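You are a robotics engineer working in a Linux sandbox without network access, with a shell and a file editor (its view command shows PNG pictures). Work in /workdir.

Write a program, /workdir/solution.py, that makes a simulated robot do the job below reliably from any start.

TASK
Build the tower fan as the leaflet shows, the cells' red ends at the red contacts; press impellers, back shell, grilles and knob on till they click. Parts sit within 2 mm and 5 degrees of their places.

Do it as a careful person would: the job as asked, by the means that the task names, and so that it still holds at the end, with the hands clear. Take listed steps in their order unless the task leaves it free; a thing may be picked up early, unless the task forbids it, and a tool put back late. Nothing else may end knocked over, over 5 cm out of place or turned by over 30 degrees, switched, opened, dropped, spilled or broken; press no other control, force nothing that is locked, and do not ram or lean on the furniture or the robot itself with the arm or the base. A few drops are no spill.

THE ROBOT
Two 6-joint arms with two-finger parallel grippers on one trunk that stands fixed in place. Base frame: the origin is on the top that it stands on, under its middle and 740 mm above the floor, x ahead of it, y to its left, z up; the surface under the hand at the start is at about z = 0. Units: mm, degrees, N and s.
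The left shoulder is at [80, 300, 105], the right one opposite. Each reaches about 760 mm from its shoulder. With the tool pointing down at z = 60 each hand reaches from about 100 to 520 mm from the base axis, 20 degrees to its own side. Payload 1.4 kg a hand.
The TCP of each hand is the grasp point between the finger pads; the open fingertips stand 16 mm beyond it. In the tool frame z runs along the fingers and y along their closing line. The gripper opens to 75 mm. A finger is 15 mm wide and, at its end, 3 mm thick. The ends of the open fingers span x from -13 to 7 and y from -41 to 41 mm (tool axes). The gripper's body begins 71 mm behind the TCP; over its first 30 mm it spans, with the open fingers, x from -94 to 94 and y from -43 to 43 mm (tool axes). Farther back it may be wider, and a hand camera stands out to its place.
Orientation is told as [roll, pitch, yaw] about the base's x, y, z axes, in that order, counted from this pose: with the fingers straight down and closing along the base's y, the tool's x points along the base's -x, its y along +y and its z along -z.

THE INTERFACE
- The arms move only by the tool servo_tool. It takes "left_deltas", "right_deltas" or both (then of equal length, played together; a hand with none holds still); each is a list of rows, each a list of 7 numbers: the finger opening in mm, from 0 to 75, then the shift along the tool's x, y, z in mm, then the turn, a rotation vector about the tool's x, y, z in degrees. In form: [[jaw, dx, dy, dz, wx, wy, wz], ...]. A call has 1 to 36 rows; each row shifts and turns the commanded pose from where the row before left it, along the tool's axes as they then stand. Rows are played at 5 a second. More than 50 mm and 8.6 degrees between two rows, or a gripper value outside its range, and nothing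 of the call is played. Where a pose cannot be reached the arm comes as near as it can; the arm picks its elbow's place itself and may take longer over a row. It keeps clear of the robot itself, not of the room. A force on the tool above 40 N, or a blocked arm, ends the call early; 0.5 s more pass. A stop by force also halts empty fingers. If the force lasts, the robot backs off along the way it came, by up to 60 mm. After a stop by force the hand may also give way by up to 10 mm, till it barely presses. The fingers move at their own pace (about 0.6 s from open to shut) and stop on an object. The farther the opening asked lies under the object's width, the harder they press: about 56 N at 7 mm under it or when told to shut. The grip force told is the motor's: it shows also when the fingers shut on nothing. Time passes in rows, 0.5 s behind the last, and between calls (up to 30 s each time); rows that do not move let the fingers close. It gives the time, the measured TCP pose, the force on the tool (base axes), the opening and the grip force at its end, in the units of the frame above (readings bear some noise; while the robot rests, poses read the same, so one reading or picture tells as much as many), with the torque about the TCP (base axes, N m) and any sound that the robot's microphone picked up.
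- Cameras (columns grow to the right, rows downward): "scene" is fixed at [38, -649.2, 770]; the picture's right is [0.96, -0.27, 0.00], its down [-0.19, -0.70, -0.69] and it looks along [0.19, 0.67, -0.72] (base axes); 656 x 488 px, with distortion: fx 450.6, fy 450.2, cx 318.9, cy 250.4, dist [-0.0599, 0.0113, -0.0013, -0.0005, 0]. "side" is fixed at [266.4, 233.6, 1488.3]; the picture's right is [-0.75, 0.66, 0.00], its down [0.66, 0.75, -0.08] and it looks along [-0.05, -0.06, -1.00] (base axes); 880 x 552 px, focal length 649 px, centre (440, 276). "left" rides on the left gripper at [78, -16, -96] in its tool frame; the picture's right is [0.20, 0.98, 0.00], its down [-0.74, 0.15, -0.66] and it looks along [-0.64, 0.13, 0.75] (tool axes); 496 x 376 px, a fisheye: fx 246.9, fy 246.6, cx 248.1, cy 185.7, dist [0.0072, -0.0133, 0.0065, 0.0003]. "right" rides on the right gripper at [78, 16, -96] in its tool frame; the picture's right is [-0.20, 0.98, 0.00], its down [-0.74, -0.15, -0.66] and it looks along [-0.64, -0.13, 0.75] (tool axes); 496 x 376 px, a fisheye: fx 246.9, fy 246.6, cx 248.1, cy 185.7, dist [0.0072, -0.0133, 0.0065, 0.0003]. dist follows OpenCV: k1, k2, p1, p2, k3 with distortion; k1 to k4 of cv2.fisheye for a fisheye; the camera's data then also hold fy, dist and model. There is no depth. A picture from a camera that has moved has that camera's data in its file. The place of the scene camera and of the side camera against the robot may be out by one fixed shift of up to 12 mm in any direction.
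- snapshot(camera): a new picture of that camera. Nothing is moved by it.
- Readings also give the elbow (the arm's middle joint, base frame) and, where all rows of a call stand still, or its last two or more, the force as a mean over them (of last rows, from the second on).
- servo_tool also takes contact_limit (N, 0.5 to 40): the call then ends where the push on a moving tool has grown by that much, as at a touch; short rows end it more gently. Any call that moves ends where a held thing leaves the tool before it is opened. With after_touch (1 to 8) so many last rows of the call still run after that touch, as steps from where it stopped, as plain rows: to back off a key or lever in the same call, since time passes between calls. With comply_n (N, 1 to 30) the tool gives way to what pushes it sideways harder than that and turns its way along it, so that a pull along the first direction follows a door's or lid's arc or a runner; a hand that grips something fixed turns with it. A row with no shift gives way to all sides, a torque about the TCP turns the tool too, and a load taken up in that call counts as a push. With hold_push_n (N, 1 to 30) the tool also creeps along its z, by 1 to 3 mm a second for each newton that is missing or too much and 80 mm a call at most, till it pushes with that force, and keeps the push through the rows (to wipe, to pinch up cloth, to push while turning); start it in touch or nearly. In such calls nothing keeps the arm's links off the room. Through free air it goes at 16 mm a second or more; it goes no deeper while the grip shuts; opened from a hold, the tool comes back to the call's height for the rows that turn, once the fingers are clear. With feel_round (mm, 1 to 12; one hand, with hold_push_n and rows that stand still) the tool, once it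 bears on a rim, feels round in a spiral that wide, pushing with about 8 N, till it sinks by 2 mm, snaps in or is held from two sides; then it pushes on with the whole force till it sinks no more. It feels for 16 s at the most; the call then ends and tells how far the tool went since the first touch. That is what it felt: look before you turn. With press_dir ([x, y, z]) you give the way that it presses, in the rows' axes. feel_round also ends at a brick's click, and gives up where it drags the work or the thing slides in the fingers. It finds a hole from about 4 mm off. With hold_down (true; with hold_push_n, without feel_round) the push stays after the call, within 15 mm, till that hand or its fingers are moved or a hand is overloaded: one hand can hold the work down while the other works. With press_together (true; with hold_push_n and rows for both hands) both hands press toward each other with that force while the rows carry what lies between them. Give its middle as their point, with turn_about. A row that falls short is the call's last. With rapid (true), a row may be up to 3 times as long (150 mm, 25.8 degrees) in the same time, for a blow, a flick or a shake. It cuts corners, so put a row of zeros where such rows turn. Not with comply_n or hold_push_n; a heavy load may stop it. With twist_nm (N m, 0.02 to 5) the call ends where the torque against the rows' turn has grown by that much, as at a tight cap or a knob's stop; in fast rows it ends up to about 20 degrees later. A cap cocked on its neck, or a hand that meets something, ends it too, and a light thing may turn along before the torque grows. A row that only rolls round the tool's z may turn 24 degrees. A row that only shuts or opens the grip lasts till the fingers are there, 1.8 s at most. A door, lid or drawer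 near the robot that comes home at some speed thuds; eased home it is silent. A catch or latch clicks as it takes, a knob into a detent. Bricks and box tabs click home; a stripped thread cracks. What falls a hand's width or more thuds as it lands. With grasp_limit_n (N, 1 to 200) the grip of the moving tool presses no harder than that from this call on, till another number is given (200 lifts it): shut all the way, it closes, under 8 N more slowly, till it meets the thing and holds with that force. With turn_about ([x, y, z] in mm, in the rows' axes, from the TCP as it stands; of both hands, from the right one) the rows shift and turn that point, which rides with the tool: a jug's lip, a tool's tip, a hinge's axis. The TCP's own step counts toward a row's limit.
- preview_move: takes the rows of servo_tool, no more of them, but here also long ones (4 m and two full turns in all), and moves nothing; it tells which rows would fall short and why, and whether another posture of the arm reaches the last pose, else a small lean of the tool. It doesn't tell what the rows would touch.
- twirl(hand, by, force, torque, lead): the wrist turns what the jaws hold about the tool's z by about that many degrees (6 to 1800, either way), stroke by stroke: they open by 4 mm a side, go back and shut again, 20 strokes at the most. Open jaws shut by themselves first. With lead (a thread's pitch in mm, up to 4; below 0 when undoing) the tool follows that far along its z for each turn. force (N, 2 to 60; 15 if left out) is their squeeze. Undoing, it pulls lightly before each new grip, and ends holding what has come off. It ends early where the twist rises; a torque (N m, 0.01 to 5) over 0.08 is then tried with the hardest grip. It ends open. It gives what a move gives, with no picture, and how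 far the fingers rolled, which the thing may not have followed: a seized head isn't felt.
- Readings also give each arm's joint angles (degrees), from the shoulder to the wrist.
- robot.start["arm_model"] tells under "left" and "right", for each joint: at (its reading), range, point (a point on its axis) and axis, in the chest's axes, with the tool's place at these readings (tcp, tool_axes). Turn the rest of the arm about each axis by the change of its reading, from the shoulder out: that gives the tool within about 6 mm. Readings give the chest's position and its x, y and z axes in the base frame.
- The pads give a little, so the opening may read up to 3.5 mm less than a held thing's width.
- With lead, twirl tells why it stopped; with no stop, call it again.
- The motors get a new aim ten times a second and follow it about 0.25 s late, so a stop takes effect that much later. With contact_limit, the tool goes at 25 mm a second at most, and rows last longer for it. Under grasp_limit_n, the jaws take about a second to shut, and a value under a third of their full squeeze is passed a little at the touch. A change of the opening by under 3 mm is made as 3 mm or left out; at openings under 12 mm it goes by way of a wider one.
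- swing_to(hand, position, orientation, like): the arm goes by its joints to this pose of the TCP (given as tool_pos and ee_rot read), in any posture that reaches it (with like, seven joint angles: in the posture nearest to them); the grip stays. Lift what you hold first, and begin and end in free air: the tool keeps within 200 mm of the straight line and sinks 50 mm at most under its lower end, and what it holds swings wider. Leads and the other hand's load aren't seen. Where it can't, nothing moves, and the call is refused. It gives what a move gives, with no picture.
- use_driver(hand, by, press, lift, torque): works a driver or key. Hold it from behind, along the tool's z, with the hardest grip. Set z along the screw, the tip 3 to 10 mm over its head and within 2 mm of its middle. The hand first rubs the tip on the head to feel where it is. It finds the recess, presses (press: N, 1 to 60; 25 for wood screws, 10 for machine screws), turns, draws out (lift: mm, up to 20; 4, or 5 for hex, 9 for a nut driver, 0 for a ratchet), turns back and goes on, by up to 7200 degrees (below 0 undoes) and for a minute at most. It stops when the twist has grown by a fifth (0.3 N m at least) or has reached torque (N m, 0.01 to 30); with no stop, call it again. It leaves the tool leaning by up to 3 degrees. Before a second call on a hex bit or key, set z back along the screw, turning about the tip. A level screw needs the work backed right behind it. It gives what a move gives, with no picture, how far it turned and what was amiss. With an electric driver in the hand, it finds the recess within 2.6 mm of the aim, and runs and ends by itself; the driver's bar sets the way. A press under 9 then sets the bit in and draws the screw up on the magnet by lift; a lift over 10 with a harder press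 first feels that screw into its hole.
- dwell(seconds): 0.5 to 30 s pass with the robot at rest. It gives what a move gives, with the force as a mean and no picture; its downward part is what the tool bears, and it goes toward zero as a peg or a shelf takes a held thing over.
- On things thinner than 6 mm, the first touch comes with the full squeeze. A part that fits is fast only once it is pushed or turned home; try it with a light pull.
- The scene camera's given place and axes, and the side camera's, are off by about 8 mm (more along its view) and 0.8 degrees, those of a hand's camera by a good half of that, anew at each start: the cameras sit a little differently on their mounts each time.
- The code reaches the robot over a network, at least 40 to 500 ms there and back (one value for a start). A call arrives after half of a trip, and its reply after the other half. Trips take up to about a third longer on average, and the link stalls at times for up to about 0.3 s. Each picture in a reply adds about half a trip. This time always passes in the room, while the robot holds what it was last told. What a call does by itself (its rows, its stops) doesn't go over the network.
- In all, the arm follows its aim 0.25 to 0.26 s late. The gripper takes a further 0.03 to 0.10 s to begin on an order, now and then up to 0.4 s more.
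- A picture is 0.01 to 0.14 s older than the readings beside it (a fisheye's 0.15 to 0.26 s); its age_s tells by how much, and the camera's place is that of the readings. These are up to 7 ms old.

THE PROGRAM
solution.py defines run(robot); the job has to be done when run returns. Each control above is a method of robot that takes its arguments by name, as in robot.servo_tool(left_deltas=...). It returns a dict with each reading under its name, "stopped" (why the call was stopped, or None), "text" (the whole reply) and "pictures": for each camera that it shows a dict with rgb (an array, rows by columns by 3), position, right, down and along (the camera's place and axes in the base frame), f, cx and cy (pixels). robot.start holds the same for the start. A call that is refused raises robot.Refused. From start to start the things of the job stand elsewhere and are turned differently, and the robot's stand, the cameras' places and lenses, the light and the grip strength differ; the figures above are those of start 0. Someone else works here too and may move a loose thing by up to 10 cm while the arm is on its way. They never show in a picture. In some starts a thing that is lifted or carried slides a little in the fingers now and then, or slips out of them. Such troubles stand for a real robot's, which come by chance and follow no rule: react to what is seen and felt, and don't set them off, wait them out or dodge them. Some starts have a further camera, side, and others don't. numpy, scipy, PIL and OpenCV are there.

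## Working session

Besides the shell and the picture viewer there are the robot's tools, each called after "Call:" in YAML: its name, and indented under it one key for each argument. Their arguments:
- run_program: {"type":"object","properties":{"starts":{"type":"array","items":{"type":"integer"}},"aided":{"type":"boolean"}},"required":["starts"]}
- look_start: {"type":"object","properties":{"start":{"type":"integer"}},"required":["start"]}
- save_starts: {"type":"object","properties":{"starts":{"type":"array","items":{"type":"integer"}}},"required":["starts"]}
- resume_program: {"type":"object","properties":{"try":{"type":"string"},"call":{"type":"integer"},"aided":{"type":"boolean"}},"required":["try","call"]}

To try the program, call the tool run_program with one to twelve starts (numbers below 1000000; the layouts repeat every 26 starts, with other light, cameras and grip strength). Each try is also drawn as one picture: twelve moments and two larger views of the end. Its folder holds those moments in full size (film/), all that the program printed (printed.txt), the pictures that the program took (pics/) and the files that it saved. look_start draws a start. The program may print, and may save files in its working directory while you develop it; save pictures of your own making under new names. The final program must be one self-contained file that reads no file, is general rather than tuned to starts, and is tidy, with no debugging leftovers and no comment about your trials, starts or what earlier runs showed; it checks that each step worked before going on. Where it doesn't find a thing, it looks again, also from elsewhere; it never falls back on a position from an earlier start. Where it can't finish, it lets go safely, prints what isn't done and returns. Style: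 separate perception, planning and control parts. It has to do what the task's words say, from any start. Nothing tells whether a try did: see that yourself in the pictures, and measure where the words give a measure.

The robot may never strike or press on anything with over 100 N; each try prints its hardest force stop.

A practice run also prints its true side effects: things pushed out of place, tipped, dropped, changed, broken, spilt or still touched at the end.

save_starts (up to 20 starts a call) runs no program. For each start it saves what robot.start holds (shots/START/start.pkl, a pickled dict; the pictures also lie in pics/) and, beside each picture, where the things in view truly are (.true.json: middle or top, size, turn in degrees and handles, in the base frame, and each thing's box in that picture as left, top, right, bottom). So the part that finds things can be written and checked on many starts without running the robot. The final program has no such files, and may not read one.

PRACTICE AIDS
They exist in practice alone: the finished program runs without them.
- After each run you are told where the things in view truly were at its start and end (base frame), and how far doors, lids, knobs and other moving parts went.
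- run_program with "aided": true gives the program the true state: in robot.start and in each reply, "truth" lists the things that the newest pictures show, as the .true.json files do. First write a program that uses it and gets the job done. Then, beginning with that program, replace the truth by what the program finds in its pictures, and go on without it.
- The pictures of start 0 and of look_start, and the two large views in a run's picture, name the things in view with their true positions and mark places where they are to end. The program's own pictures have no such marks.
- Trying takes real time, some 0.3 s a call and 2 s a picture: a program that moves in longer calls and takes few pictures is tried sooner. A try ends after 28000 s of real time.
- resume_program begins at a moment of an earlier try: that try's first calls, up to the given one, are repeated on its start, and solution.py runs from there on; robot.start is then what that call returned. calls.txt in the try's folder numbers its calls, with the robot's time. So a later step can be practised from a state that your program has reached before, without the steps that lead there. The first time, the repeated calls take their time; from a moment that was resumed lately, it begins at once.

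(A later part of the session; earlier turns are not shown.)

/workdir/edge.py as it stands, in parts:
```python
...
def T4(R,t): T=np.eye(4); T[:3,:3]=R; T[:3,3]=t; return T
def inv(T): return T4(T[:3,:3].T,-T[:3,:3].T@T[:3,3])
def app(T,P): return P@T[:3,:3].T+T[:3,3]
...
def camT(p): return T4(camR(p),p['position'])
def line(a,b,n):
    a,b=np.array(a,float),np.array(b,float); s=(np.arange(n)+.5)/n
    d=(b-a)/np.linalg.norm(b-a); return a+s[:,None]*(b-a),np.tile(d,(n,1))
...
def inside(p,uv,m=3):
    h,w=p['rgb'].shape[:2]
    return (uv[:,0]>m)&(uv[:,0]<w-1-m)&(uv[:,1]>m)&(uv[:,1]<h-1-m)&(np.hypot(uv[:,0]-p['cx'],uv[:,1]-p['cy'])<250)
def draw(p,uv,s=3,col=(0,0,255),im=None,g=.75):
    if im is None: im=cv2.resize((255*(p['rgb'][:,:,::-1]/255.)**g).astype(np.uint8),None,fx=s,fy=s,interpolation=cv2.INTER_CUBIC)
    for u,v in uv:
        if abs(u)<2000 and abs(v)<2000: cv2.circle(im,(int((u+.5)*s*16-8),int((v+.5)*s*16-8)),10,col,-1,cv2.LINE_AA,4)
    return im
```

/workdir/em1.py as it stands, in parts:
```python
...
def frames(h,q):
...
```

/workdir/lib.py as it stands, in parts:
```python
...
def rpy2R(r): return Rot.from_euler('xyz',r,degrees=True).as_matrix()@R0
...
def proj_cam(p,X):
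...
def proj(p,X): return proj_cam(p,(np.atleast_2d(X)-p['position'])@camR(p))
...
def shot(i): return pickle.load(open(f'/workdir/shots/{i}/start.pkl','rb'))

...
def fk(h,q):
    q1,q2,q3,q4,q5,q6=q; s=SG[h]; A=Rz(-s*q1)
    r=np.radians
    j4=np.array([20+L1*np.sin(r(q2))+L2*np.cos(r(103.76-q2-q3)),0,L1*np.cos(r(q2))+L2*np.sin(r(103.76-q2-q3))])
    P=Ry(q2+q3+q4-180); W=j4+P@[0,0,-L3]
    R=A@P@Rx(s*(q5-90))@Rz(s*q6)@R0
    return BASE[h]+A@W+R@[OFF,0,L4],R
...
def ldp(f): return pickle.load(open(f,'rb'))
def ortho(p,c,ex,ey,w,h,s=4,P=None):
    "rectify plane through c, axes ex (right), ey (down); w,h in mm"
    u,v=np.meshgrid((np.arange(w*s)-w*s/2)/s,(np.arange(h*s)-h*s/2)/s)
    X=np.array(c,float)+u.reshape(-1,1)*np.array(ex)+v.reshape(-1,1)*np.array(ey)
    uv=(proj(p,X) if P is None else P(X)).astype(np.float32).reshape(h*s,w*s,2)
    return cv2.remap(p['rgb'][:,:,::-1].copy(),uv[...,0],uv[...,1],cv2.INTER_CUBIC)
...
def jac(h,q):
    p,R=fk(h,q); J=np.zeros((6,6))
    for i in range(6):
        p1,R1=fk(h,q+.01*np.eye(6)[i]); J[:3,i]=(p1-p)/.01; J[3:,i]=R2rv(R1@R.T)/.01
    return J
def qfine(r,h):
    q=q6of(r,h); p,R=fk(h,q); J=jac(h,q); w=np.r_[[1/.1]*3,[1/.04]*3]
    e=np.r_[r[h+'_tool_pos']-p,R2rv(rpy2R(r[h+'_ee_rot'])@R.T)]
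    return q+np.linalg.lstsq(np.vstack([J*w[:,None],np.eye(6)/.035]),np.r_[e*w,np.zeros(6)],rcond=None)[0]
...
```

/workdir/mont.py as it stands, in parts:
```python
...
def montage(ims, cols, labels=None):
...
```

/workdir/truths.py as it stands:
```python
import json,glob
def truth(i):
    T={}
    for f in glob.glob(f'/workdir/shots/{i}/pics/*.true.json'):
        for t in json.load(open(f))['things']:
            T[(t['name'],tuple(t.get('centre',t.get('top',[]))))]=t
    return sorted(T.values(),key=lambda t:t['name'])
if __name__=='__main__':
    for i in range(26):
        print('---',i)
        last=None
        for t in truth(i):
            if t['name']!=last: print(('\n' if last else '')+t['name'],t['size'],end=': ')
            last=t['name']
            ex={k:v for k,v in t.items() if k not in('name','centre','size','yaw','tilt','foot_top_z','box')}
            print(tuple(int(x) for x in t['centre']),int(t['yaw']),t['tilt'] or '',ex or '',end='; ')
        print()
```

```bash
cd /workdir && export OMP_NUM_THREADS=1 && python3 em2.py obB,ogbBz,ogbBzs,ogbBzk,ogbBzh,ogbBzskh 1; python3 em2.py ogbB 2 | head -48
```

```text
008_start1 obB cost 410 ev 781 mad [0.39 0.36 0.31 0.19 0.25 0.08 2.15] [11.34 -6.54  0.   -0.   -0.   -1.43]
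    o [ 1.34  1.52  0.65 -1.42  0.05  0.18]    b [-0.17 -0.06 -0.04 -0.08 -0.09 -0.09]    cam [ 0.52  3.07 -8.74  1.14 -0.05 -0.18]    base [ 0.48 -0.13  0.67 -0.05 -1.24 -0.15]
    o [-1.45  1.2   0.15  2.45 -0.38 -1.43]    b [-0.19 -0.11 -0.06 -0.11 -0.11 -0.08]    cam [ 3.27  8.22 -1.63  1.13  0.34  0.26]    base [-1.97 -0.92 -4.12 -0.24 -1.08 -0.16]
008_start1 ogbBz cost 369 ev 812 mad [0.32 0.36 0.25 0.14 0.28 0.07 1.91] [12.75 -7.4   2.24 -0.   -0.   -1.69]
    o [ 1.59  1.47  1.07 -1.08  0.05  0.03]    g [ 0.    0.01 -0.14  0.58  0.45  0.81]    b [-0.17 -0.06 -0.05 -0.08 -0.09 -0.08]    cam [ 0.3   2.03 -8.1   1.2   0.06 -0.34]    base [ 1.34 -0.85  2.82 -0.08 -1.26 -0.18]
    o [-1.85 -0.35 -0.66  2.94 -0.25 -1.39]    g [ 0.    0.05  0.1   0.44 -0.   -0.1 ]    b [-0.19 -0.08 -0.02 -0.08 -0.12 -0.09]    cam [ 3.29  6.39 -0.11  1.21  0.42  0.03]    base [-4.27 -0.45 -2.15 -0.79 -0.44 -0.21]
008_start1 ogbBzs cost 349 ev 824 mad [0.32 0.37 0.25 0.12 0.28 0.07 1.88] [12.41 -7.75  1.47 -0.   -0.   -1.64]
    o [ 1.47  1.37  0.71 -1.34  0.05  0.07]    g [ 0.    0.   -0.06  0.99  0.31  0.91]    b [-0.17 -0.06 -0.04 -0.08 -0.09 -0.08]    s [ 0.    0.15  0.08 -0.12  0.05 -0.05]    cam [ 0.5   1.85 -7.99  1.24 -0.   -0.23]    base [ 0.06 -0.65  3.33 -0.04 -1.24 -0.16]
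    o [-1.84 -0.21 -0.62  2.81 -0.04 -1.4 ]    g [0.   0.04 0.12 0.   0.23 0.95]    b [-0.19 -0.07 -0.   -0.08 -0.12 -0.1 ]    s [ 0.   -0.02 -0.07  0.11 -0.29 -0.1 ]    cam [ 3.24  6.46 -0.14  1.21  0.47  0.03]    base [-4.76 -0.32 -2.16 -0.81 -0.43 -0.2 ]
008_start1 ogbBzk cost 356 ev 848 mad [0.35 0.38 0.24 0.13 0.24 0.05 1.86] [13.07 -7.16  4.27 -0.    0.   -1.63]
    o [ 1.53 -0.4   1.39  0.25  0.07  0.12]    g [ 0.    0.2  -0.32  0.25 -0.07  1.27]    b [-0.17 -0.06 -0.05 -0.08 -0.1  -0.08]    k [ 0.09 -1.04 -0.01 -0.64 -0.31 -0.03]    cam [ 0.31  2.07 -7.62  1.11  0.03 -0.31]    base [ 1.83 -1.93  0.39 -0.18 -1.33 -0.17]
    o [-1.9  -0.05 -0.56  2.99 -0.13 -1.42]    g [ 0.    0.01  0.16  0.11 -0.41  0.49]    b [-0.19 -0.07 -0.01 -0.07 -0.11 -0.09]    k [ 0.17  0.15 -0.2  -0.46 -0.27 -0.08]    cam [3.41 6.1  0.33 1.15 0.41 0.1 ]    base [-3.7  -0.08  1.15 -0.66 -0.45 -0.21]
008_start1 ogbBzh cost 330 ev 845 mad [0.34 0.34 0.24 0.11 0.23 0.05 1.72] [12.54 -6.97  4.7  -0.    0.   -1.55]
    o [ 1.55  0.23  1.02 -1.7  -0.23  0.07]    g [ 0.    0.18 -0.27  0.34  0.13  0.87]    b [-0.17 -0.06 -0.04 -0.08 -0.1  -0.08]    sin [ 0.01 -1.1   0.07  1.23  0.32 -0.04]    cos [-0.09  0.14 -0.04  1.12  0.27  0.05]    cam [ 0.26  1.96 -7.64  1.17  0.04 -0.32]    base [ 1.39 -1.32  1.12 -0.18 -1.33 -0.17]
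    o [-0.92  0.12 -0.62 -0.09 -0.75 -1.62]    g [ 0.   -0.05  0.25  0.31 -0.23  0.38]    b [-0.19 -0.07 -0.01 -0.07 -0.11 -0.09]    sin [-0.58  0.68 -0.37  2.29  0.57 -0.06]    cos [-0.78  0.22  0.17  1.34  0.29  0.09]    cam [3.63 5.83 0.4  1.21 0.32 0.18]    base [-3.3  -0.17  2.98 -0.65 -0.53 -0.1 ]
008_start1 ogbBzskh cost 309 ev 868 mad [0.36 0.33 0.26 0.11 0.22 0.05 1.56] [12.13 -6.73  2.86 -0.    0.   -1.49]
    o [ 1.14  0.01  1.22 -0.44 -0.49 -0.01]    g [ 0.    0.17 -0.24  0.72 -0.12  0.17]    b [-0.17 -0.06 -0.04 -0.07 -0.1  -0.08]    s [ 0.    0.    0.14 -0.13  0.05  0.06]    k [-0.03 -0.49 -0.06 -0.39 -0.14  0.31]    sin [ 0.3  -0.54 -0.11  0.01  0.56 -0.45]    cos [ 0.06  0.09 -0.02  0.32  0.14  0.2 ]    cam [ 0.53  1.92 -7.53  1.17 -0.04 -0.21]    base [ 0.79 -1.34  0.95 -0.12 -1.3  -0.13]
    o [-0.98  0.69 -0.63 -0.09 -0.38 -1.68]    g [ 0.   -0.12  0.36  0.18  0.21  0.61]    b [-0.19 -0.07 -0.   -0.06 -0.12 -0.09]    s [ 0.    0.08 -0.07  0.02 -0.3  -0.02]    k [ 0.06  0.54 -0.65 -0.12 -0.13  0.01]    sin [-0.56  0.6  -0.48  2.14  0.4  -0.06]    cos [-0.75  0.32 -0.52  1.14  0.18  0.1 ]    cam [3.64 5.5  0.67 1.2  0.34 0.16]    base [-3.08  0.33  2.81 -0.66 -0.5  -0.11]
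008_start8 obB cost 350 ev 689 mad [0.44 0.49 0.35 0.18 0.33 0.08 2.41] [13.98 -9.66  0.   -0.   -0.   -2.66]
    o [ 1.93 -0.03  0.85 -3.73 -0.38  0.84]    b [-0.16 -0.11 -0.14 -0.17 -0.11 -0.17]    cam [ 4.54 -5.9  -2.87 -0.21  0.04 -0.11]    base [-6.48  1.91  2.79  0.57 -0.42 -0.21]
    o [-2.04  3.3  -0.08  4.1   1.3  -2.31]    b [-0.17 -0.23 -0.18 -0.21 -0.16 -0.2 ]    cam [-4.1   8.03 -1.17  0.1  -0.09 -0.  ]    base [-2.93  3.67 -5.51  0.76 -2.11 -0.23]
008_start8 ogbBz cost 321 ev 726 mad [0.42 0.41 0.46 0.16 0.28 0.1  2.17] [ 14.49 -10.6    3.3   -0.    -0.    -2.56]
    o [ 1.83 -0.51  2.4  -2.97 -0.47  0.84]    g [ 0.    0.02 -0.37  0.55  0.36  0.16]    b [-0.16 -0.08 -0.09 -0.14 -0.11 -0.17]    cam [ 4.64 -5.77 -2.7  -0.13  0.07 -0.09]    base [-7.34  0.1   2.33  0.57 -0.49 -0.2 ]
    o [-2.2   1.11 -2.02  4.83  1.73 -2.67]    g [ 0.    0.08  0.33  0.79  0.71 -1.85]    b [-0.19 -0.26 -0.2  -0.24 -0.16 -0.18]    cam [-3.9   5.66  0.75  0.35 -0.07  0.1 ]    base [-3.74  6.01 -3.18  0.28 -1.27 -0.24]
008_start8 ogbBzs cost 315 ev 748 mad [0.4  0.36 0.44 0.16 0.32 0.1  2.14] [ 15.07 -10.45   3.1   -0.    -0.    -2.6 ]
    o [ 1.89 -0.39  2.06 -3.29 -0.51  0.89]    g [ 0.    0.01 -0.31  0.84  0.62 -0.46]    b [-0.16 -0.08 -0.09 -0.13 -0.11 -0.17]    s [ 0.   -0.04  0.23 -0.1  -0.07  0.05]    cam [ 4.65 -5.92 -2.49 -0.13  0.07 -0.06]    base [-6.98  0.19  3.83  0.64 -0.48 -0.21]
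    o [-2.27  1.03 -1.85  4.95  1.73 -2.71]    g [ 0.    0.08  0.32  0.17  0.84 -0.76]    b [-0.19 -0.26 -0.21 -0.24 -0.17 -0.17]    s [ 0.    0.11 -0.21  0.11 -0.07 -0.16]    cam [-3.78  5.9   0.64  0.33 -0.08  0.1 ]    base [-3.95  5.62 -4.16  0.3  -1.3  -0.25]
008_start8 ogbBzk cost 305 ev 752 mad [0.51 0.42 0.46 0.15 0.23 0.08 1.93] [ 12.85 -11.31   4.24  -0.    -0.    -2.47]
    o [ 1.68 -0.97  1.81 -1.48 -0.46  0.97]    g [ 0.    0.12 -0.42  0.5  -0.41  1.7 ]    b [-0.16 -0.08 -0.09 -0.14 -0.11 -0.16]    k [ 0.18 -0.13  0.25 -0.38 -1.14 -0.07]    cam [ 4.77 -8.03  0.27 -0.34 -0.03 -0.04]    base [-7.82  0.67  0.98 -0.04 -0.86 -0.19]
    o [-1.76  2.28 -2.15  4.12  1.69 -2.55]    g [ 0.    0.    0.41  0.46  0.45 -1.22]    b [-0.2  -0.23 -0.17 -0.22 -0.16 -0.2 ]    k [-0.66  0.1  -0.12 -0.09  0.04 -0.03]    cam [-3.51  6.93  0.03  0.36 -0.18  0.08]    base [-4.9   5.06  0.01  0.36 -1.38 -0.2 ]
008_start8 ogbBzh cost 296 ev 760 mad [0.51 0.39 0.4  0.13 0.22 0.08 1.97] [14.   -8.34  3.16 -0.   -0.   -2.53]
    o [ 2.34  0.42  0.61 -3.03 -0.45  0.5 ]    g [ 0.    0.02 -0.2   0.36 -0.6  -0.26]    b [-0.16 -0.08 -0.09 -0.14 -0.11 -0.16]    sin [-0.6  -0.01  0.26  0.77  0.02 -0.  ]    cos [-0.21 -0.86 -0.21  0.55  1.19  0.4 ]    cam [ 4.43 -6.52 -0.53 -0.25 -0.01 -0.1 ]    base [-5.58  0.99  0.41  0.33 -0.64 -0.26]
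    o [-1.73  1.62 -0.57  3.29  0.97 -2.73]    g [ 0.   -0.04  0.51 -0.2   0.02  2.22]    b [-0.2  -0.21 -0.14 -0.18 -0.15 -0.17]    sin [-0.77  0.32 -1.42 -0.42  0.56 -0.06]    cos [ 0.19  0.73  0.35  0.73 -0.21  0.39]    cam [-3.45  7.18  0.12  0.34 -0.26 -0.08]    base [-2.75  4.04  2.34  0.07 -1.35 -0.19]
008_start8 ogbBzskh cost 290 ev 790 mad [0.43 0.36 0.38 0.12 0.24 0.07 2.  ] [14.34 -8.08  2.87 -0.   -0.   -2.57]
    o [ 2.41  0.41  0.07 -2.53 -0.44  0.58]    g [ 0.   -0.   -0.16  0.42 -0.72 -0.26]    b [-0.16 -0.08 -0.1  -0.15 -0.11 -0.16]    s [ 0.    0.05  0.01 -0.07 -0.02  0.07]    k [ 0.01  0.12  0.57 -0.25 -0.57 -0.38]    sin [-0.61  0.11  0.37  0.58 -0.02  0.48]    cos [-0.29 -0.74  0.47  0.37  0.56  0.29]    cam [ 4.37 -6.67 -0.4  -0.3   0.   -0.12]    base [-4.99  0.78 -0.15  0.38 -0.64 -0.27]
    o [-1.69  1.32 -0.25  3.09  1.03 -2.8 ]    g [ 0.   -0.04  0.5  -0.66  0.22 -0.56]    b [-0.2  -0.22 -0.14 -0.18 -0.16 -0.17]    s [ 0.    0.15 -0.03  0.13 -0.06  0.43]    k [-0.36 -0.01 -0.39 -0.15  0.13  0.23]    sin [-0.5   0.34 -1.54 -0.07  0.52 -0.41]    cos [-0.09  0.9  -0.14  0.34 -0.09  0.53]    cam [-3.39  7.37 -0.06  0.33 -0.24 -0.07]    base [-2.98  3.82  2.29  0.06 -1.35 -0.19]
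008_start1 ogbB cost 369 ev 811 mad [0.32 0.37 0.25 0.14 0.28 0.07 1.9 ] [12.75 -7.42  0.   -0.    0.   -1.69]
    o [ 1.6   1.49  1.07 -1.1   0.05  0.07]    g [ 0.    0.01 -0.13  0.58  0.46  0.81]    b [-0.17 -0.06 -0.05 -0.08 -0.09 -0.08]    cam [ 0.38  2.   -8.08  1.2   0.04 -0.31]    base [ 1.34 -0.82  0.72 -0.08 -1.26 -0.18]
    o [-1.85 -0.34 -0.65  2.9  -0.25 -1.33]    g [ 0.    0.05  0.1   0.44  0.03 -0.1 ]    b [-0.19 -0.08 -0.02 -0.08 -0.12 -0.09]    cam [ 3.17  6.34 -0.07  1.21  0.46 -0.01]    base [-4.29 -0.47 -4.21 -0.78 -0.45 -0.21]
left [ 76.  19.  92.  70. 104. -67.] [-0.53  0.13  0.02  0.04 -0.56 -0.11  1.3 ] [ 7.81  5.14 -0.13 -0.36  0.02]
left [65. 13. 97. 59. 99. -1.] [ 0.04 -0.06  0.07 -0.05  0.09 -0.02  0.67] [ 7.08  5.34  0.05 -0.08  0.04]
left [ 56.  -0. 110.  60. 104.  96.] [ 0.45  0.35  0.36 -0.3   0.42 -0.15  1.2 ] [ 5.58  5.6   0.31  0.13 -0.05]
left [ 55.  -2. 112.  62. 106.  98.] [ 1.14  0.18  0.47 -0.37  0.73 -0.16  1.97] [ 5.32  5.55  0.26  0.11 -0.05]
left [ 56.   5. 105.  62. 102.  46.] [-0.16  0.37 -0.07  0.01  0.04  0.02  1.18] [6.03 5.31 0.03 0.07 0.01]
left [46. 29. 75. 74. 79. 70.] [ 0.43  1.15 -0.15 -0.2   0.25 -0.01  2.36] [ 9.17  5.27 -0.05  0.35 -0.02]
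left [38. 18. 92. 71. 77. 28.] [-0.26  0.    0.1  -0.02  0.08  0.04  1.04] [ 7.48  5.05 -0.24  0.24 -0.05]
left [37. 15. 94. 69. 75. 27.] [-0.62  0.37  0.06 -0.03 -0.27  0.06  1.18] [ 7.18  5.1  -0.2   0.25 -0.07]
left [53. 29. 73. 81. 86. -5.] [ 1.47  0.22 -0.06 -0.2   0.88  0.03  1.76] [ 8.86  4.97 -0.35  0.01 -0.02]
left [49. 31. 74. 78. 79. 16.] [ 0.29 -0.47  0.31 -0.09 -0.21  0.03  2.49] [ 9.13  4.99 -0.33  0.17 -0.04]
left [48. 33. 72. 79. 78. 17.] [-0.21 -0.17  0.01  0.07 -0.02 -0.05  0.86] [ 9.35  4.93 -0.38  0.18 -0.05]
left [ 64.  33.  71.  81.  94. -18.] [-0.17 -0.6  -0.19 -0.07 -0.22  0.07  1.81] [ 9.31  4.93 -0.39 -0.12  0.01]
left [ 67.  36.  61.  79.  92. -23.] [-0.11 -0.13 -0.09  0.04 -0.03 -0.    0.43] [ 9.9   5.15 -0.14 -0.12  0.02]
left [ 66.  29.  71.  77.  93. -17.] [-0.45  0.39 -0.16 -0.11 -0.24  0.03  1.08] [ 9.05  5.11 -0.21 -0.11  0.02]
left [ 65.  27.  74.  76.  94. -16.] [-0.3   0.39 -0.28 -0.09 -0.23  0.04  1.13] [ 8.81  5.16 -0.16 -0.11  0.02]
left [ 63.  21.  86.  69. 100.  36.] [-0.08 -0.05 -0.18  0.06 -0.03 -0.    0.72] [ 8.07  5.23 -0.09  0.07  0.02]
left [ 57.  18.  91.  64. 104.  55.] [-0.1  -0.17 -0.01 -0.01 -0.12 -0.14  1.27] [7.8  5.32 0.03 0.08 0.01]
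left [ 56.  15.  94.  63. 106.  56.] [-0.09 -0.22  0.03  0.03 -0.05 -0.07  0.77] [7.51 5.38 0.08 0.07 0.01]
left [ 46.   9. 100.  62.  87.  18.] [ 0.09  0.02  0.1   0.1  -0.04  0.04  1.04] [ 6.52  5.28 -0.02  0.11 -0.03]
left [ 68.   6. 103.  54. 101. -16.] [ 0.59 -0.54  0.64  0.14  0.37  0.06  1.87] [ 6.27  5.48  0.18 -0.16  0.07]
left [ 68.   4. 106.  52.  99. -18.] [0.18 0.13 0.3  0.09 0.3  0.09 1.01] [ 6.07  5.52  0.22 -0.15  0.06]
right [53. 30. 73. 79. 95. 46.] [ 0.09  0.14 -0.52  0.1  -0.    0.04  1.86] [ 9.14  5.08 -0.24  0.14  0.02]
right [51. 30. 75. 74. 80.  1.] [ 3.04  0.27 -2.26 -0.31  2.59 -0.06  2.33] [ 9.09  5.09 -0.23  0.1  -0.05]
right [50. 27. 77. 72. 78. -0.] [ 2.35  0.39 -1.47 -0.29  1.63 -0.08  1.64] [ 8.81  5.14 -0.18  0.1  -0.05]
right [ 50.   5. 107.  66.  96.  27.] [-0.    0.01  0.22 -0.12  0.14 -0.12  1.3 ] [ 5.75  5.09 -0.18  0.06  0.02]
right [58. 18. 89. 53. 89. 19.] [ 0.12 -0.36 -0.23  0.29  0.03  0.22  2.03] [ 8.12  5.57  0.26  0.09 -0.03]
right [50. 38. 62. 77. 76.  7.] [ 0.05 -0.26  0.48  0.11 -0.02 -0.05  1.16] [10.03  5.13 -0.18  0.16 -0.07]
right [50. 40. 61. 78. 74.  6.] [-0.52 -0.25  0.15 -0.04 -0.25  0.    1.1 ] [10.24  5.09 -0.22  0.17 -0.07]
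right [58. 32. 69. 66. 92. 35.] [ 0.43 -0.24 -0.11 -0.17  0.51  0.    2.32] [ 9.69  5.46  0.14  0.13 -0.03]
right [58. 34. 68. 67. 90. 36.] [ 0.01  0.31 -0.68 -0.04  0.62  0.09  2.4 ] [ 9.9   5.41  0.1   0.15 -0.03]
right [ 58.   9. 102.  48.  92.  34.] [ 0.03  0.03 -0.2   0.11 -0.17  0.04  1.38] [ 6.92  5.63  0.35  0.12 -0.05]
right [57. 29. 74. 77. 97. 89.] [-0.04  0.48  0.37 -0.01 -0.1   0.03  1.54] [ 9.22  5.3  -0.02  0.2   0.  ]
right [ 51.   7. 101.  54.  93.  38.] [-0.22  0.08  0.11 -0.   -0.19 -0.04  0.9 ] [ 6.57  5.58  0.28  0.13 -0.04]
right [ 50.   5. 103.  52.  91.  36.] [-0.37  0.24 -0.1  -0.11 -0.19 -0.06  1.25] [ 6.33  5.61  0.31  0.14 -0.05]
right [ 50.  -8. 125.  40.  91.  92.] [-0.08  0.54  0.11  0.09 -0.18  0.18  2.13] [ 4.65  5.81  0.62  0.23 -0.11]
right [ 28. -11. 125.  49.  75.  15.] [-0.54  0.91  0.87 -0.3   0.37 -0.29  3.95] [ 3.91  5.4   0.18  0.19 -0.08]
right [44. 13. 95. 69. 93. 79.] [-0.63 -0.38  0.48  0.17 -0.21  0.07  1.57] [ 7.1   5.32  0.02  0.24 -0.01]
right [44. 15. 93. 71. 94. 81.] [ 0.11 -0.23  0.21  0.11  0.13  0.07  1.09] [ 7.39  5.29 -0.01  0.22 -0.  ]
right [49. 31. 69. 82. 85. 26.] [ 0.52  0.23  0.01  0.01 -0.12 -0.04  2.04] [ 9.12  5.01 -0.3   0.16 -0.02]
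right [45. 13. 94. 76. 96. 79.] [ 0.02 -0.12  0.    0.11  0.01 -0.01  0.59] [ 7.02  5.19 -0.13  0.2   0.02]
right [ 46.   7. 103.  58.  86.  84.] [ 0.37 -0.25  0.04  0.05  0.25  0.03  0.84] [ 6.56  5.55  0.26  0.29 -0.05]
right [ 47.   5. 105.  57.  85.  86.] [ 0.06 -0.29 -0.39 -0.11  0.13  0.03  1.7 ] [ 6.31  5.59  0.31  0.3  -0.06]
008_start8 ogbB cost 321 ev 725 mad [0.41 0.41 0.46 0.16 0.29 0.09 2.15] [ 14.49 -10.62   0.    -0.    -0.    -2.56]
    o [ 1.84 -0.46  2.43 -3.05 -0.47  0.83]    g [ 0.    0.02 -0.37  0.55  0.38  0.17]    b [-0.16 -0.08 -0.1  -0.14 -0.11 -0.17]    cam [ 4.59 -5.86 -2.67 -0.14  0.09 -0.11]    base [-7.34  0.18 -0.51  0.56 -0.5  -0.2 ]
    o [-2.2   1.33 -1.87  4.7   1.7  -2.66]    g [ 0.    0.07  0.32  0.83  0.84 -1.91]    b [-0.19 -0.26 -0.21 -0.24 -0.16 -0.18]    cam [-3.97  5.38  0.93  0.36 -0.07  0.1 ]    base [-3.81  5.84 -5.4   0.34 -1.33 -0.24]Exception ignored on flushing sys.stdout:
BrokenPipeError: [Errno 32] Broken pipe
```

```bash
cd /workdir && export OMP_NUM_THREADS=1
cat > t.py <<'E'
from lib import *; from mont import *
ims=[];lab=[]
for i in range(26):
    P=shot(i)['pictures']; print(i,list(P),np.round(P['scene']['position']),end=' | ')
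    if 'side' in P:
        ims.append(ortho(P['side'],[250,0,0],[0,-1,0],[-1,0,0],1600,1000,1)[::1,::1]); ims[-1]=cv2.resize(ims[-1],None,fx=.33,fy=.33,interpolation=cv2.INTER_AREA); lab.append(i)
cv2.imwrite('v/a.png',montage(ims,3,lab))
E
python3 t.py
```

```text
0 ['scene', 'right', 'left', 'side'] [  38. -649.  770.] | 1 ['scene', 'right', 'left', 'side'] [-739. -854.  879.] | 2 ['scene', 'right', 'left', 'side'] [ -85. -462.  955.] | 3 ['scene', 'right', 'left', 'side'] [-908. -898. 1095.] | 4 ['scene', 'right', 'left', 'side'] [  13. -638.  909.] | 5 ['scene', 'right', 'left', 'side'] [-124. -595.  726.] | 6 ['scene', 'right', 'left', 'side'] [ -452. -1018.  1461.] | 7 ['scene', 'right', 'left', 'side'] [ -402. -1013.  1511.] | 8 ['scene', 'right', 'left', 'side'] [-358. -709. 1216.] | 9 ['scene', 'right', 'left', 'side'] [-53. 611. 969.] | 10 ['scene', 'right', 'left', 'side'] [-176. -329.  836.] | 11 ['scene', 'right', 'left', 'side'] [-194. -606. 1003.] | 12 ['scene', 'right', 'left', 'side'] [ -22. -927. 1163.] | 13 ['scene', 'right', 'left', 'side'] [-60. 606. 984.] | 14 ['scene', 'right', 'left', 'side'] [-288. -835. 1040.] | 15 ['scene', 'right', 'left', 'side'] [  54. -492.  989.] | 16 ['scene', 'right', 'left', 'side'] [-436. -596. 1050.] | 17 ['scene', 'right', 'left', 'side'] [-353. -681. 1141.] | 18 ['scene', 'right', 'left', 'side'] [ 604. -881.  912.] | 19 ['scene', 'right', 'left', 'side'] [  25. -634.  977.] | 20 ['scene', 'right', 'left', 'side'] [ -326. -1085.   848.] | 21 ['scene', 'right', 'left', 'side'] [ -57. -353.  876.] | 22 ['scene', 'right', 'left', 'side'] [ -659. -1407.  1421.] | 23 ['scene', 'right', 'left', 'side'] [-176. -927. 1192.] | 24 ['scene', 'right', 'left', 'side'] [ 599. -441.  953.] | 25 ['scene', 'right', 'left', 'side']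 [ 126. -784. 1174.] | 
```

View /workdir/v/a.png

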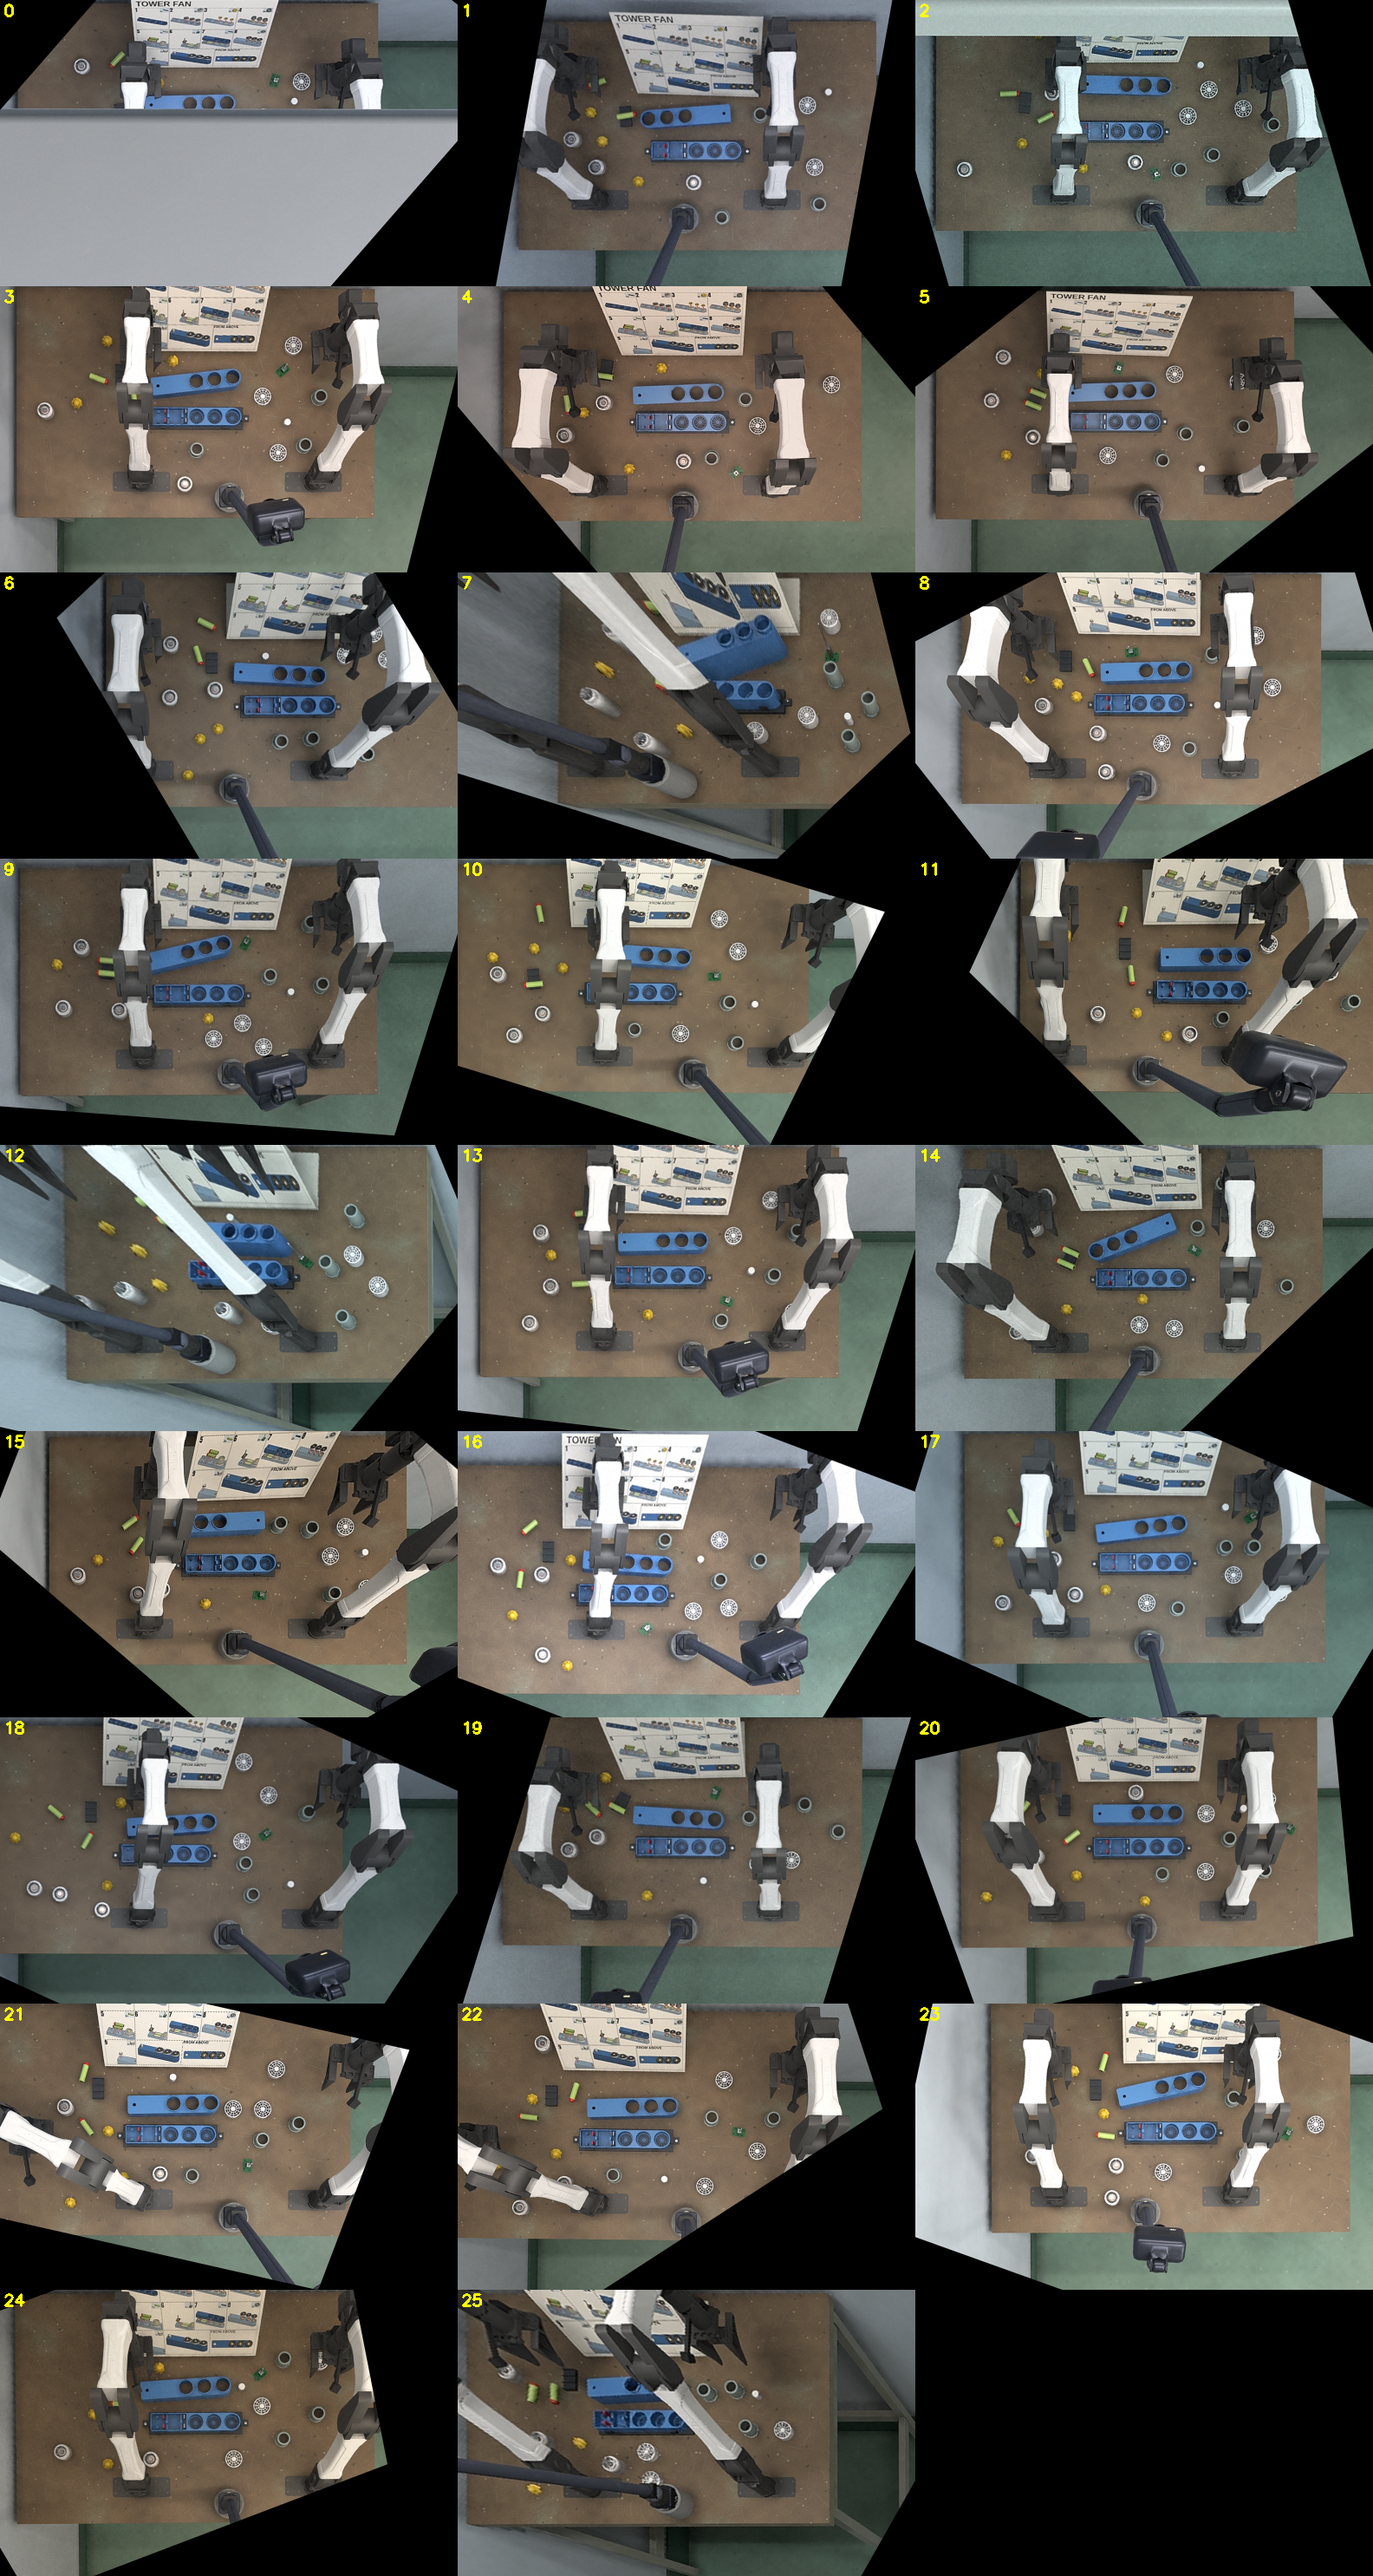

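```bash
cd /workdir && export OMP_NUM_THREADS=1 && cat > t.py <<'E'
from edge import *; from mont import *
ims=[];lab=[]
for i,c,h in ((0,'scene','right'),(0,'scene','left'),(5,'scene','right'),(24,'scene','right'),(18,'scene','right'),(25,'side','right'),(2,'scene','right'),(9,'scene','left')):
    s=shot(i); p=s['pictures'][c]; T=T4(rpy2R(s[h+'_ee_rot']),s[h+'_tool_pos'])
    im=draw(p,[],4,g=.55)
    def ln(a,b,col):
        u=(proj(p,app(T,np.array([a,b],float)))+.5)*4; cv2.line(im,tuple(u[0].astype(int)),tuple(u[1].astype(int)),col,1)
    for z in (-71,):
        B=[(-94,-43,z),(94,-43,z),(94,43,z),(-94,43,z)]
        for k in range(4): ln(B[k],B[(k+1)%4],(0,255,255))
    ln((0,0,0),(30,0,0),(0,0,255)); ln((0,0,0),(0,30,0),(0,255,0)); ln((-44,0,0),(-44,0,-166),(255,0,0))
    u=((proj(p,app(T,np.array([[0,0,-80.]])))[0]+.5)*4).astype(int); im=cv2.copyMakeBorder(im,400,400,400,400,0)
    ims.append(cv2.resize(im[u[1]+120:u[1]+680,u[0]+120:u[0]+680],(400,400))); lab.append(i)
cv2.imwrite('v/a.png',montage(ims,4,lab))
E
python3 t.py; cat > t2.py <<'E'
from lib import *
np.set_printoptions(precision=2,suppress=True,linewidth=170)
for h in ('left','right'):
  X=[];Y=[]
  for n in range(24):
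    r=ldp(f'runs/008_start1/cal_{h}{n}.pkl')['r']; q=qfine(r,h); J=jac(h,q)
    tau=J[:3].T@np.array(r[h+'_ft_force'])*1e-3*180/np.pi+J[3:].T@np.array(r[h+'_torque'])
    X.append(np.radians(r['qc']-q)); Y.append(tau)
  X=np.array(X);Y=np.array(Y)
  for j in range(6): c=np.polyfit(X[:,j],Y[:,j],1); print(h,j+1,c,np.std(Y[:,j]-np.polyval(c,X[:,j])),np.degrees([X[:,j].min(),X[:,j].max()]))
E
python3 t2.py
```

```text
left 1 [-63.8   -0.05] 0.5323448787607536 [-0.58  0.44]
left 2 [41.28  0.34] 0.38874771622483534 [-1.53  1.51]
left 3 [-123.11    0.02] 0.8475305222974753 [-1.75  1.11]
left 4 [72.24  0.58] 1.2863657053033892 [-1.1   1.02]
left 5 [-4.98  0.01] 0.15076773238815688 [-1.08  1.  ]
left 6 [-7.73 -0.02] 0.19592762399640448 [-0.81  0.99]
right 1 [-33.39   0.  ] 0.3461423093270162 [-0.64  0.48]
right 2 [46.5   0.31] 0.33893753041228036 [-1.68  1.34]
right 3 [-124.87   -0.14] 1.079280769753138 [-1.52  1.12]
right 4 [83.95  0.41] 1.384267856884923 [-1.26  1.18]
right 5 [-3.34 -0.01] 0.13614479288673725 [-1.    0.95]
right 6 [-7.92 -0.03] 0.19719715580620678 [-1.01  0.91]
```

View /workdir/v/a.png

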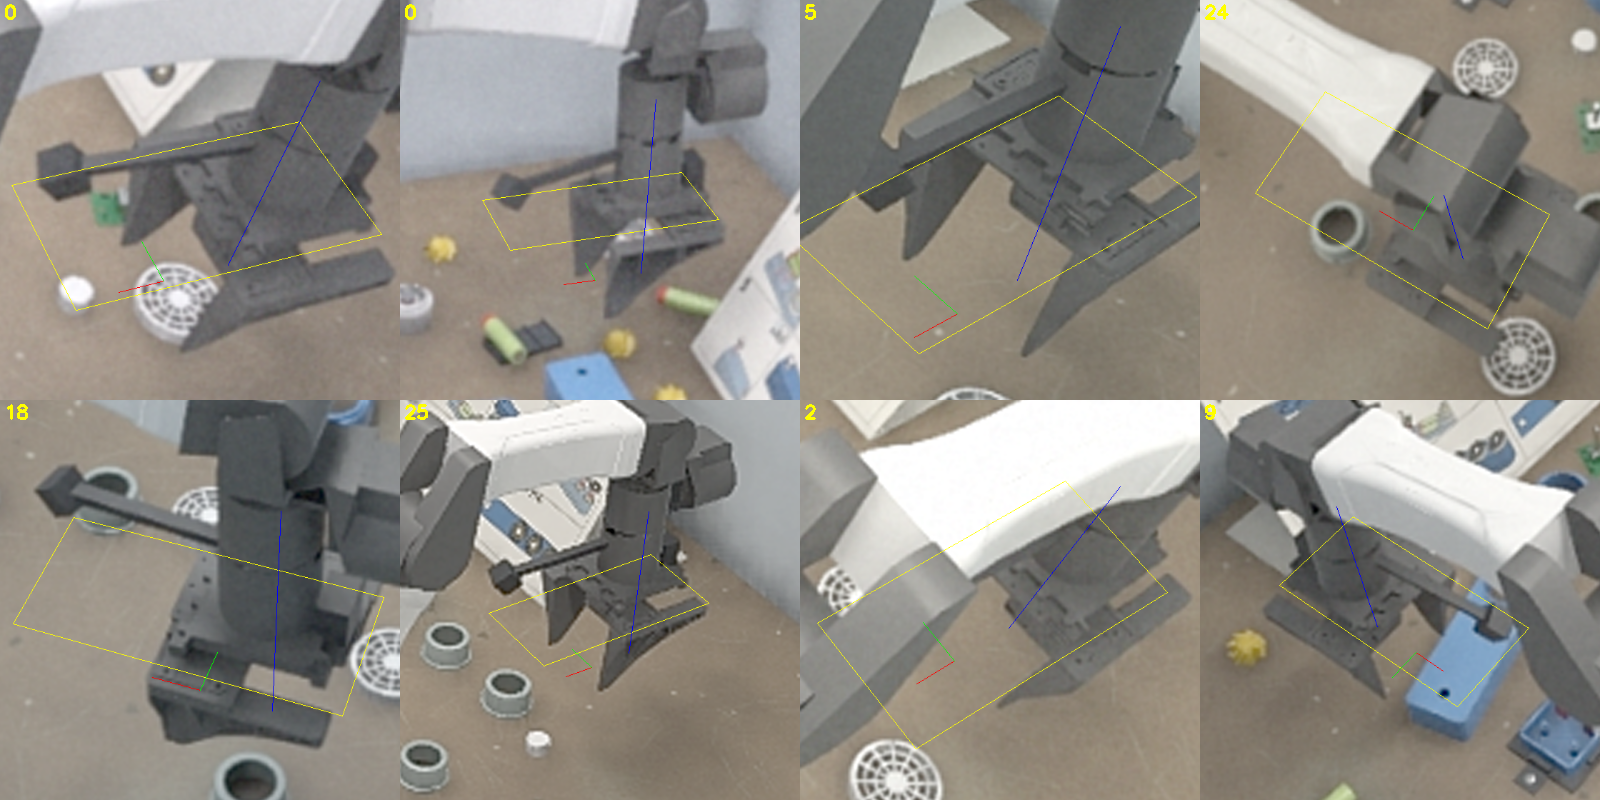

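```bash
cd /workdir && export OMP_NUM_THREADS=1 && cat > scan1.py <<'E'
from edge import *; from em1 import frames; from mont import *; from cal1 import FM
from truths import truth
np.set_printoptions(precision=0,suppress=True,linewidth=170)
s=shot(0); p0=s['pictures']['left']; TC=inv(T4(rpy2R(s['left_ee_rot']),s['left_tool_pos']))@camT(p0)
HP=np.array([(x,y,z) for x in(-95,8) for y in(-65,65) for z in(-71,)]+[(0,-42,16),(0,42,16),(95,-16,-96),(78,-36,-96),(78,4,-96),(78,-16,-80),(-90,0,-200),(-44,0,-260)],float)
gx,gy=np.meshgrid(np.arange(-80,650,25.),np.arange(-40,760,25.)); G=np.c_[gx.ravel(),gy.ravel(),0*gx.ravel()+10]
rr=np.hypot(G[:,0]-60,G[:,1]-300); G=G[(rr>95)&(rr<600)&(np.hypot(G[:,0],G[:,1])>90)]
def segd(C,G,a,b):
    P=a+np.linspace(0,1,10)[:,None]*(b-a); d=G-C; L=np.linalg.norm(d,axis=1); d=d/L[:,None]
    t=np.clip((P-C)@d.T,0,L); return np.sqrt(np.maximum(((P-C)**2).sum(1)[:,None]-2*t*((P-C)@d.T)+t*t,0)).min(0)
M=np.zeros((376,496),np.uint8); cv2.fillPoly(M,[np.array([(232,140),(90,270),(90,376),(360,376),(350,280)])],1); M=cv2.dilate(M,np.ones((21,21)))
def qual(q):
    pts,ax,p,R=frames('left',q); T=T4(R,p); H=app(T,HP)
    if H[:,2].min()<125 or H[:,0].max()>500 or H[:,1].max()>440 or H[:,1].min()<75 or pts[2][0]<20: return None
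    if min(np.hypot(*(H[:-2,:2]-[60,300]).T))<110 or min(np.hypot(*H[:,:2].T))<130: return None
    cam=app(T,HP[6:10])
    if min(np.linalg.norm(cam[:,None]-(a+np.linspace(0,1,10)[:,None]*(b-a)),axis=2).min() for a,b in((pts[1],pts[2]),(pts[2],pts[3])))<70: return None
    C=T@TC; X=app(inv(C),G); uv=proj_cam(p0,X); ok=inside(p0,uv,18); u=np.clip(uv.astype(int),0,[495,375]); ok&=M[u[:,1],u[:,0]]==0
    for a,b,r in((pts[0]*[1,1,0],pts[1],65),(pts[1],pts[2],55),(pts[2],pts[3],55),(np.zeros(3),np.array([0,0,600.]),50)): ok&=segd(C[:3,3],G,a,b)>r
    d=np.linalg.norm(X,axis=1); return ok*np.clip(330/d,0,1)*np.sqrt(C[2,3]/d)
rng=np.random.default_rng(0); Q=[];V=[]
while len(Q)<4000:
    q=rng.uniform([-45,-25,40,-10,35,-110],[75,45,130,84,145,110]); v=qual(q)
    if v is not None: Q.append(q); V.append(v)
V=np.array(V)
def score(Vs):
    Vs=np.sort(Vs,axis=-2); return (np.sqrt(Vs[...,-1,:])+.5*np.sqrt(Vs[...,-2,:])).mean(-1)
for n in (6,):
    S=list(range(n))
    for it in range(4):
        for k in range(n):
            o=np.sort(V[[s for j,s in enumerate(S) if j!=k]],0)[-2:]
            S[k]=np.argmax(score(np.concatenate([np.broadcast_to(o,(len(V),)+o.shape),V[:,None]],1)))
    qs=[np.round(Q[k]) for k in S]; vs=np.array([V[k] for k in S])
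    for it in range(1500):
        k=it%n; q=np.clip(np.round(qs[k]+rng.normal(0,4,6)),[-50,-25,30,-20,30,-112],[80,50,140,84,150,112]); v=qual(q)
        if v is None: continue
        w=vs.copy(); w[k]=v
        if score(w)>score(vs): vs=w; qs[k]=q
    print(n,score(vs),(vs.max(0)==0).mean(),(np.sort(vs,0)[-2]==0).mean())
    for q in sorted(qs,key=lambda q:q[5]): p,R=fk('left',q); C=T4(R,p)@TC; print(q,p,C[:3,3],C[:3,2]*100)
    im=np.zeros((800,1700,3),np.uint8)
    for g,v in zip(G,np.sort(vs,0).T):
        for j in (1,2): cv2.circle(im,(int(780-g[1])+850*(j-1),int(680-g[0])),11,(0,int(255*v[-j]),0) if v[-j] else (0,0,200),-1)
    for i in range(26):
        for t in truth(i): c=t['centre']; cv2.circle(im,(int(780-abs(c[1])),int(680-c[0])),3,(255,255,255),-1)
    cv2.imwrite('v/a.png',cv2.resize(im,None,fx=.6,fy=.6))
E
time python3 scan1.py
```

```text
6 1.3189766970679024 0.003667481662591687 0.017114914425427872
[  29.  -13.  127.   74.  136. -103.] [304. 335. 159.] [314. 313. 281.] [ -9.  15. -98.]
[ 10. -12. 125.  83. 140. -80.] [250. 424. 183.] [250. 397. 305.] [  0.  19. -98.]
[ -6.  10.  90.  84. 106. -32.] [316. 396. 157.] [249. 388. 263.] [ 56.   5. -83.]
[12. 15. 92. 80. 58. 79.] [336. 114. 156.] [348.  95. 279.] [ -9.  18. -98.]
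[-14.  13.  79.  74.  79.  85.] [445. 319. 191.] [442. 258. 299.] [  1.  51. -86.]
[10.  7. 95. 72. 60. 99.] [366. 123. 180.] [378. 105. 303.] [-10.  18. -98.]
real	0m32.006s
user	0m30.423s
sys	0m1.507s
```

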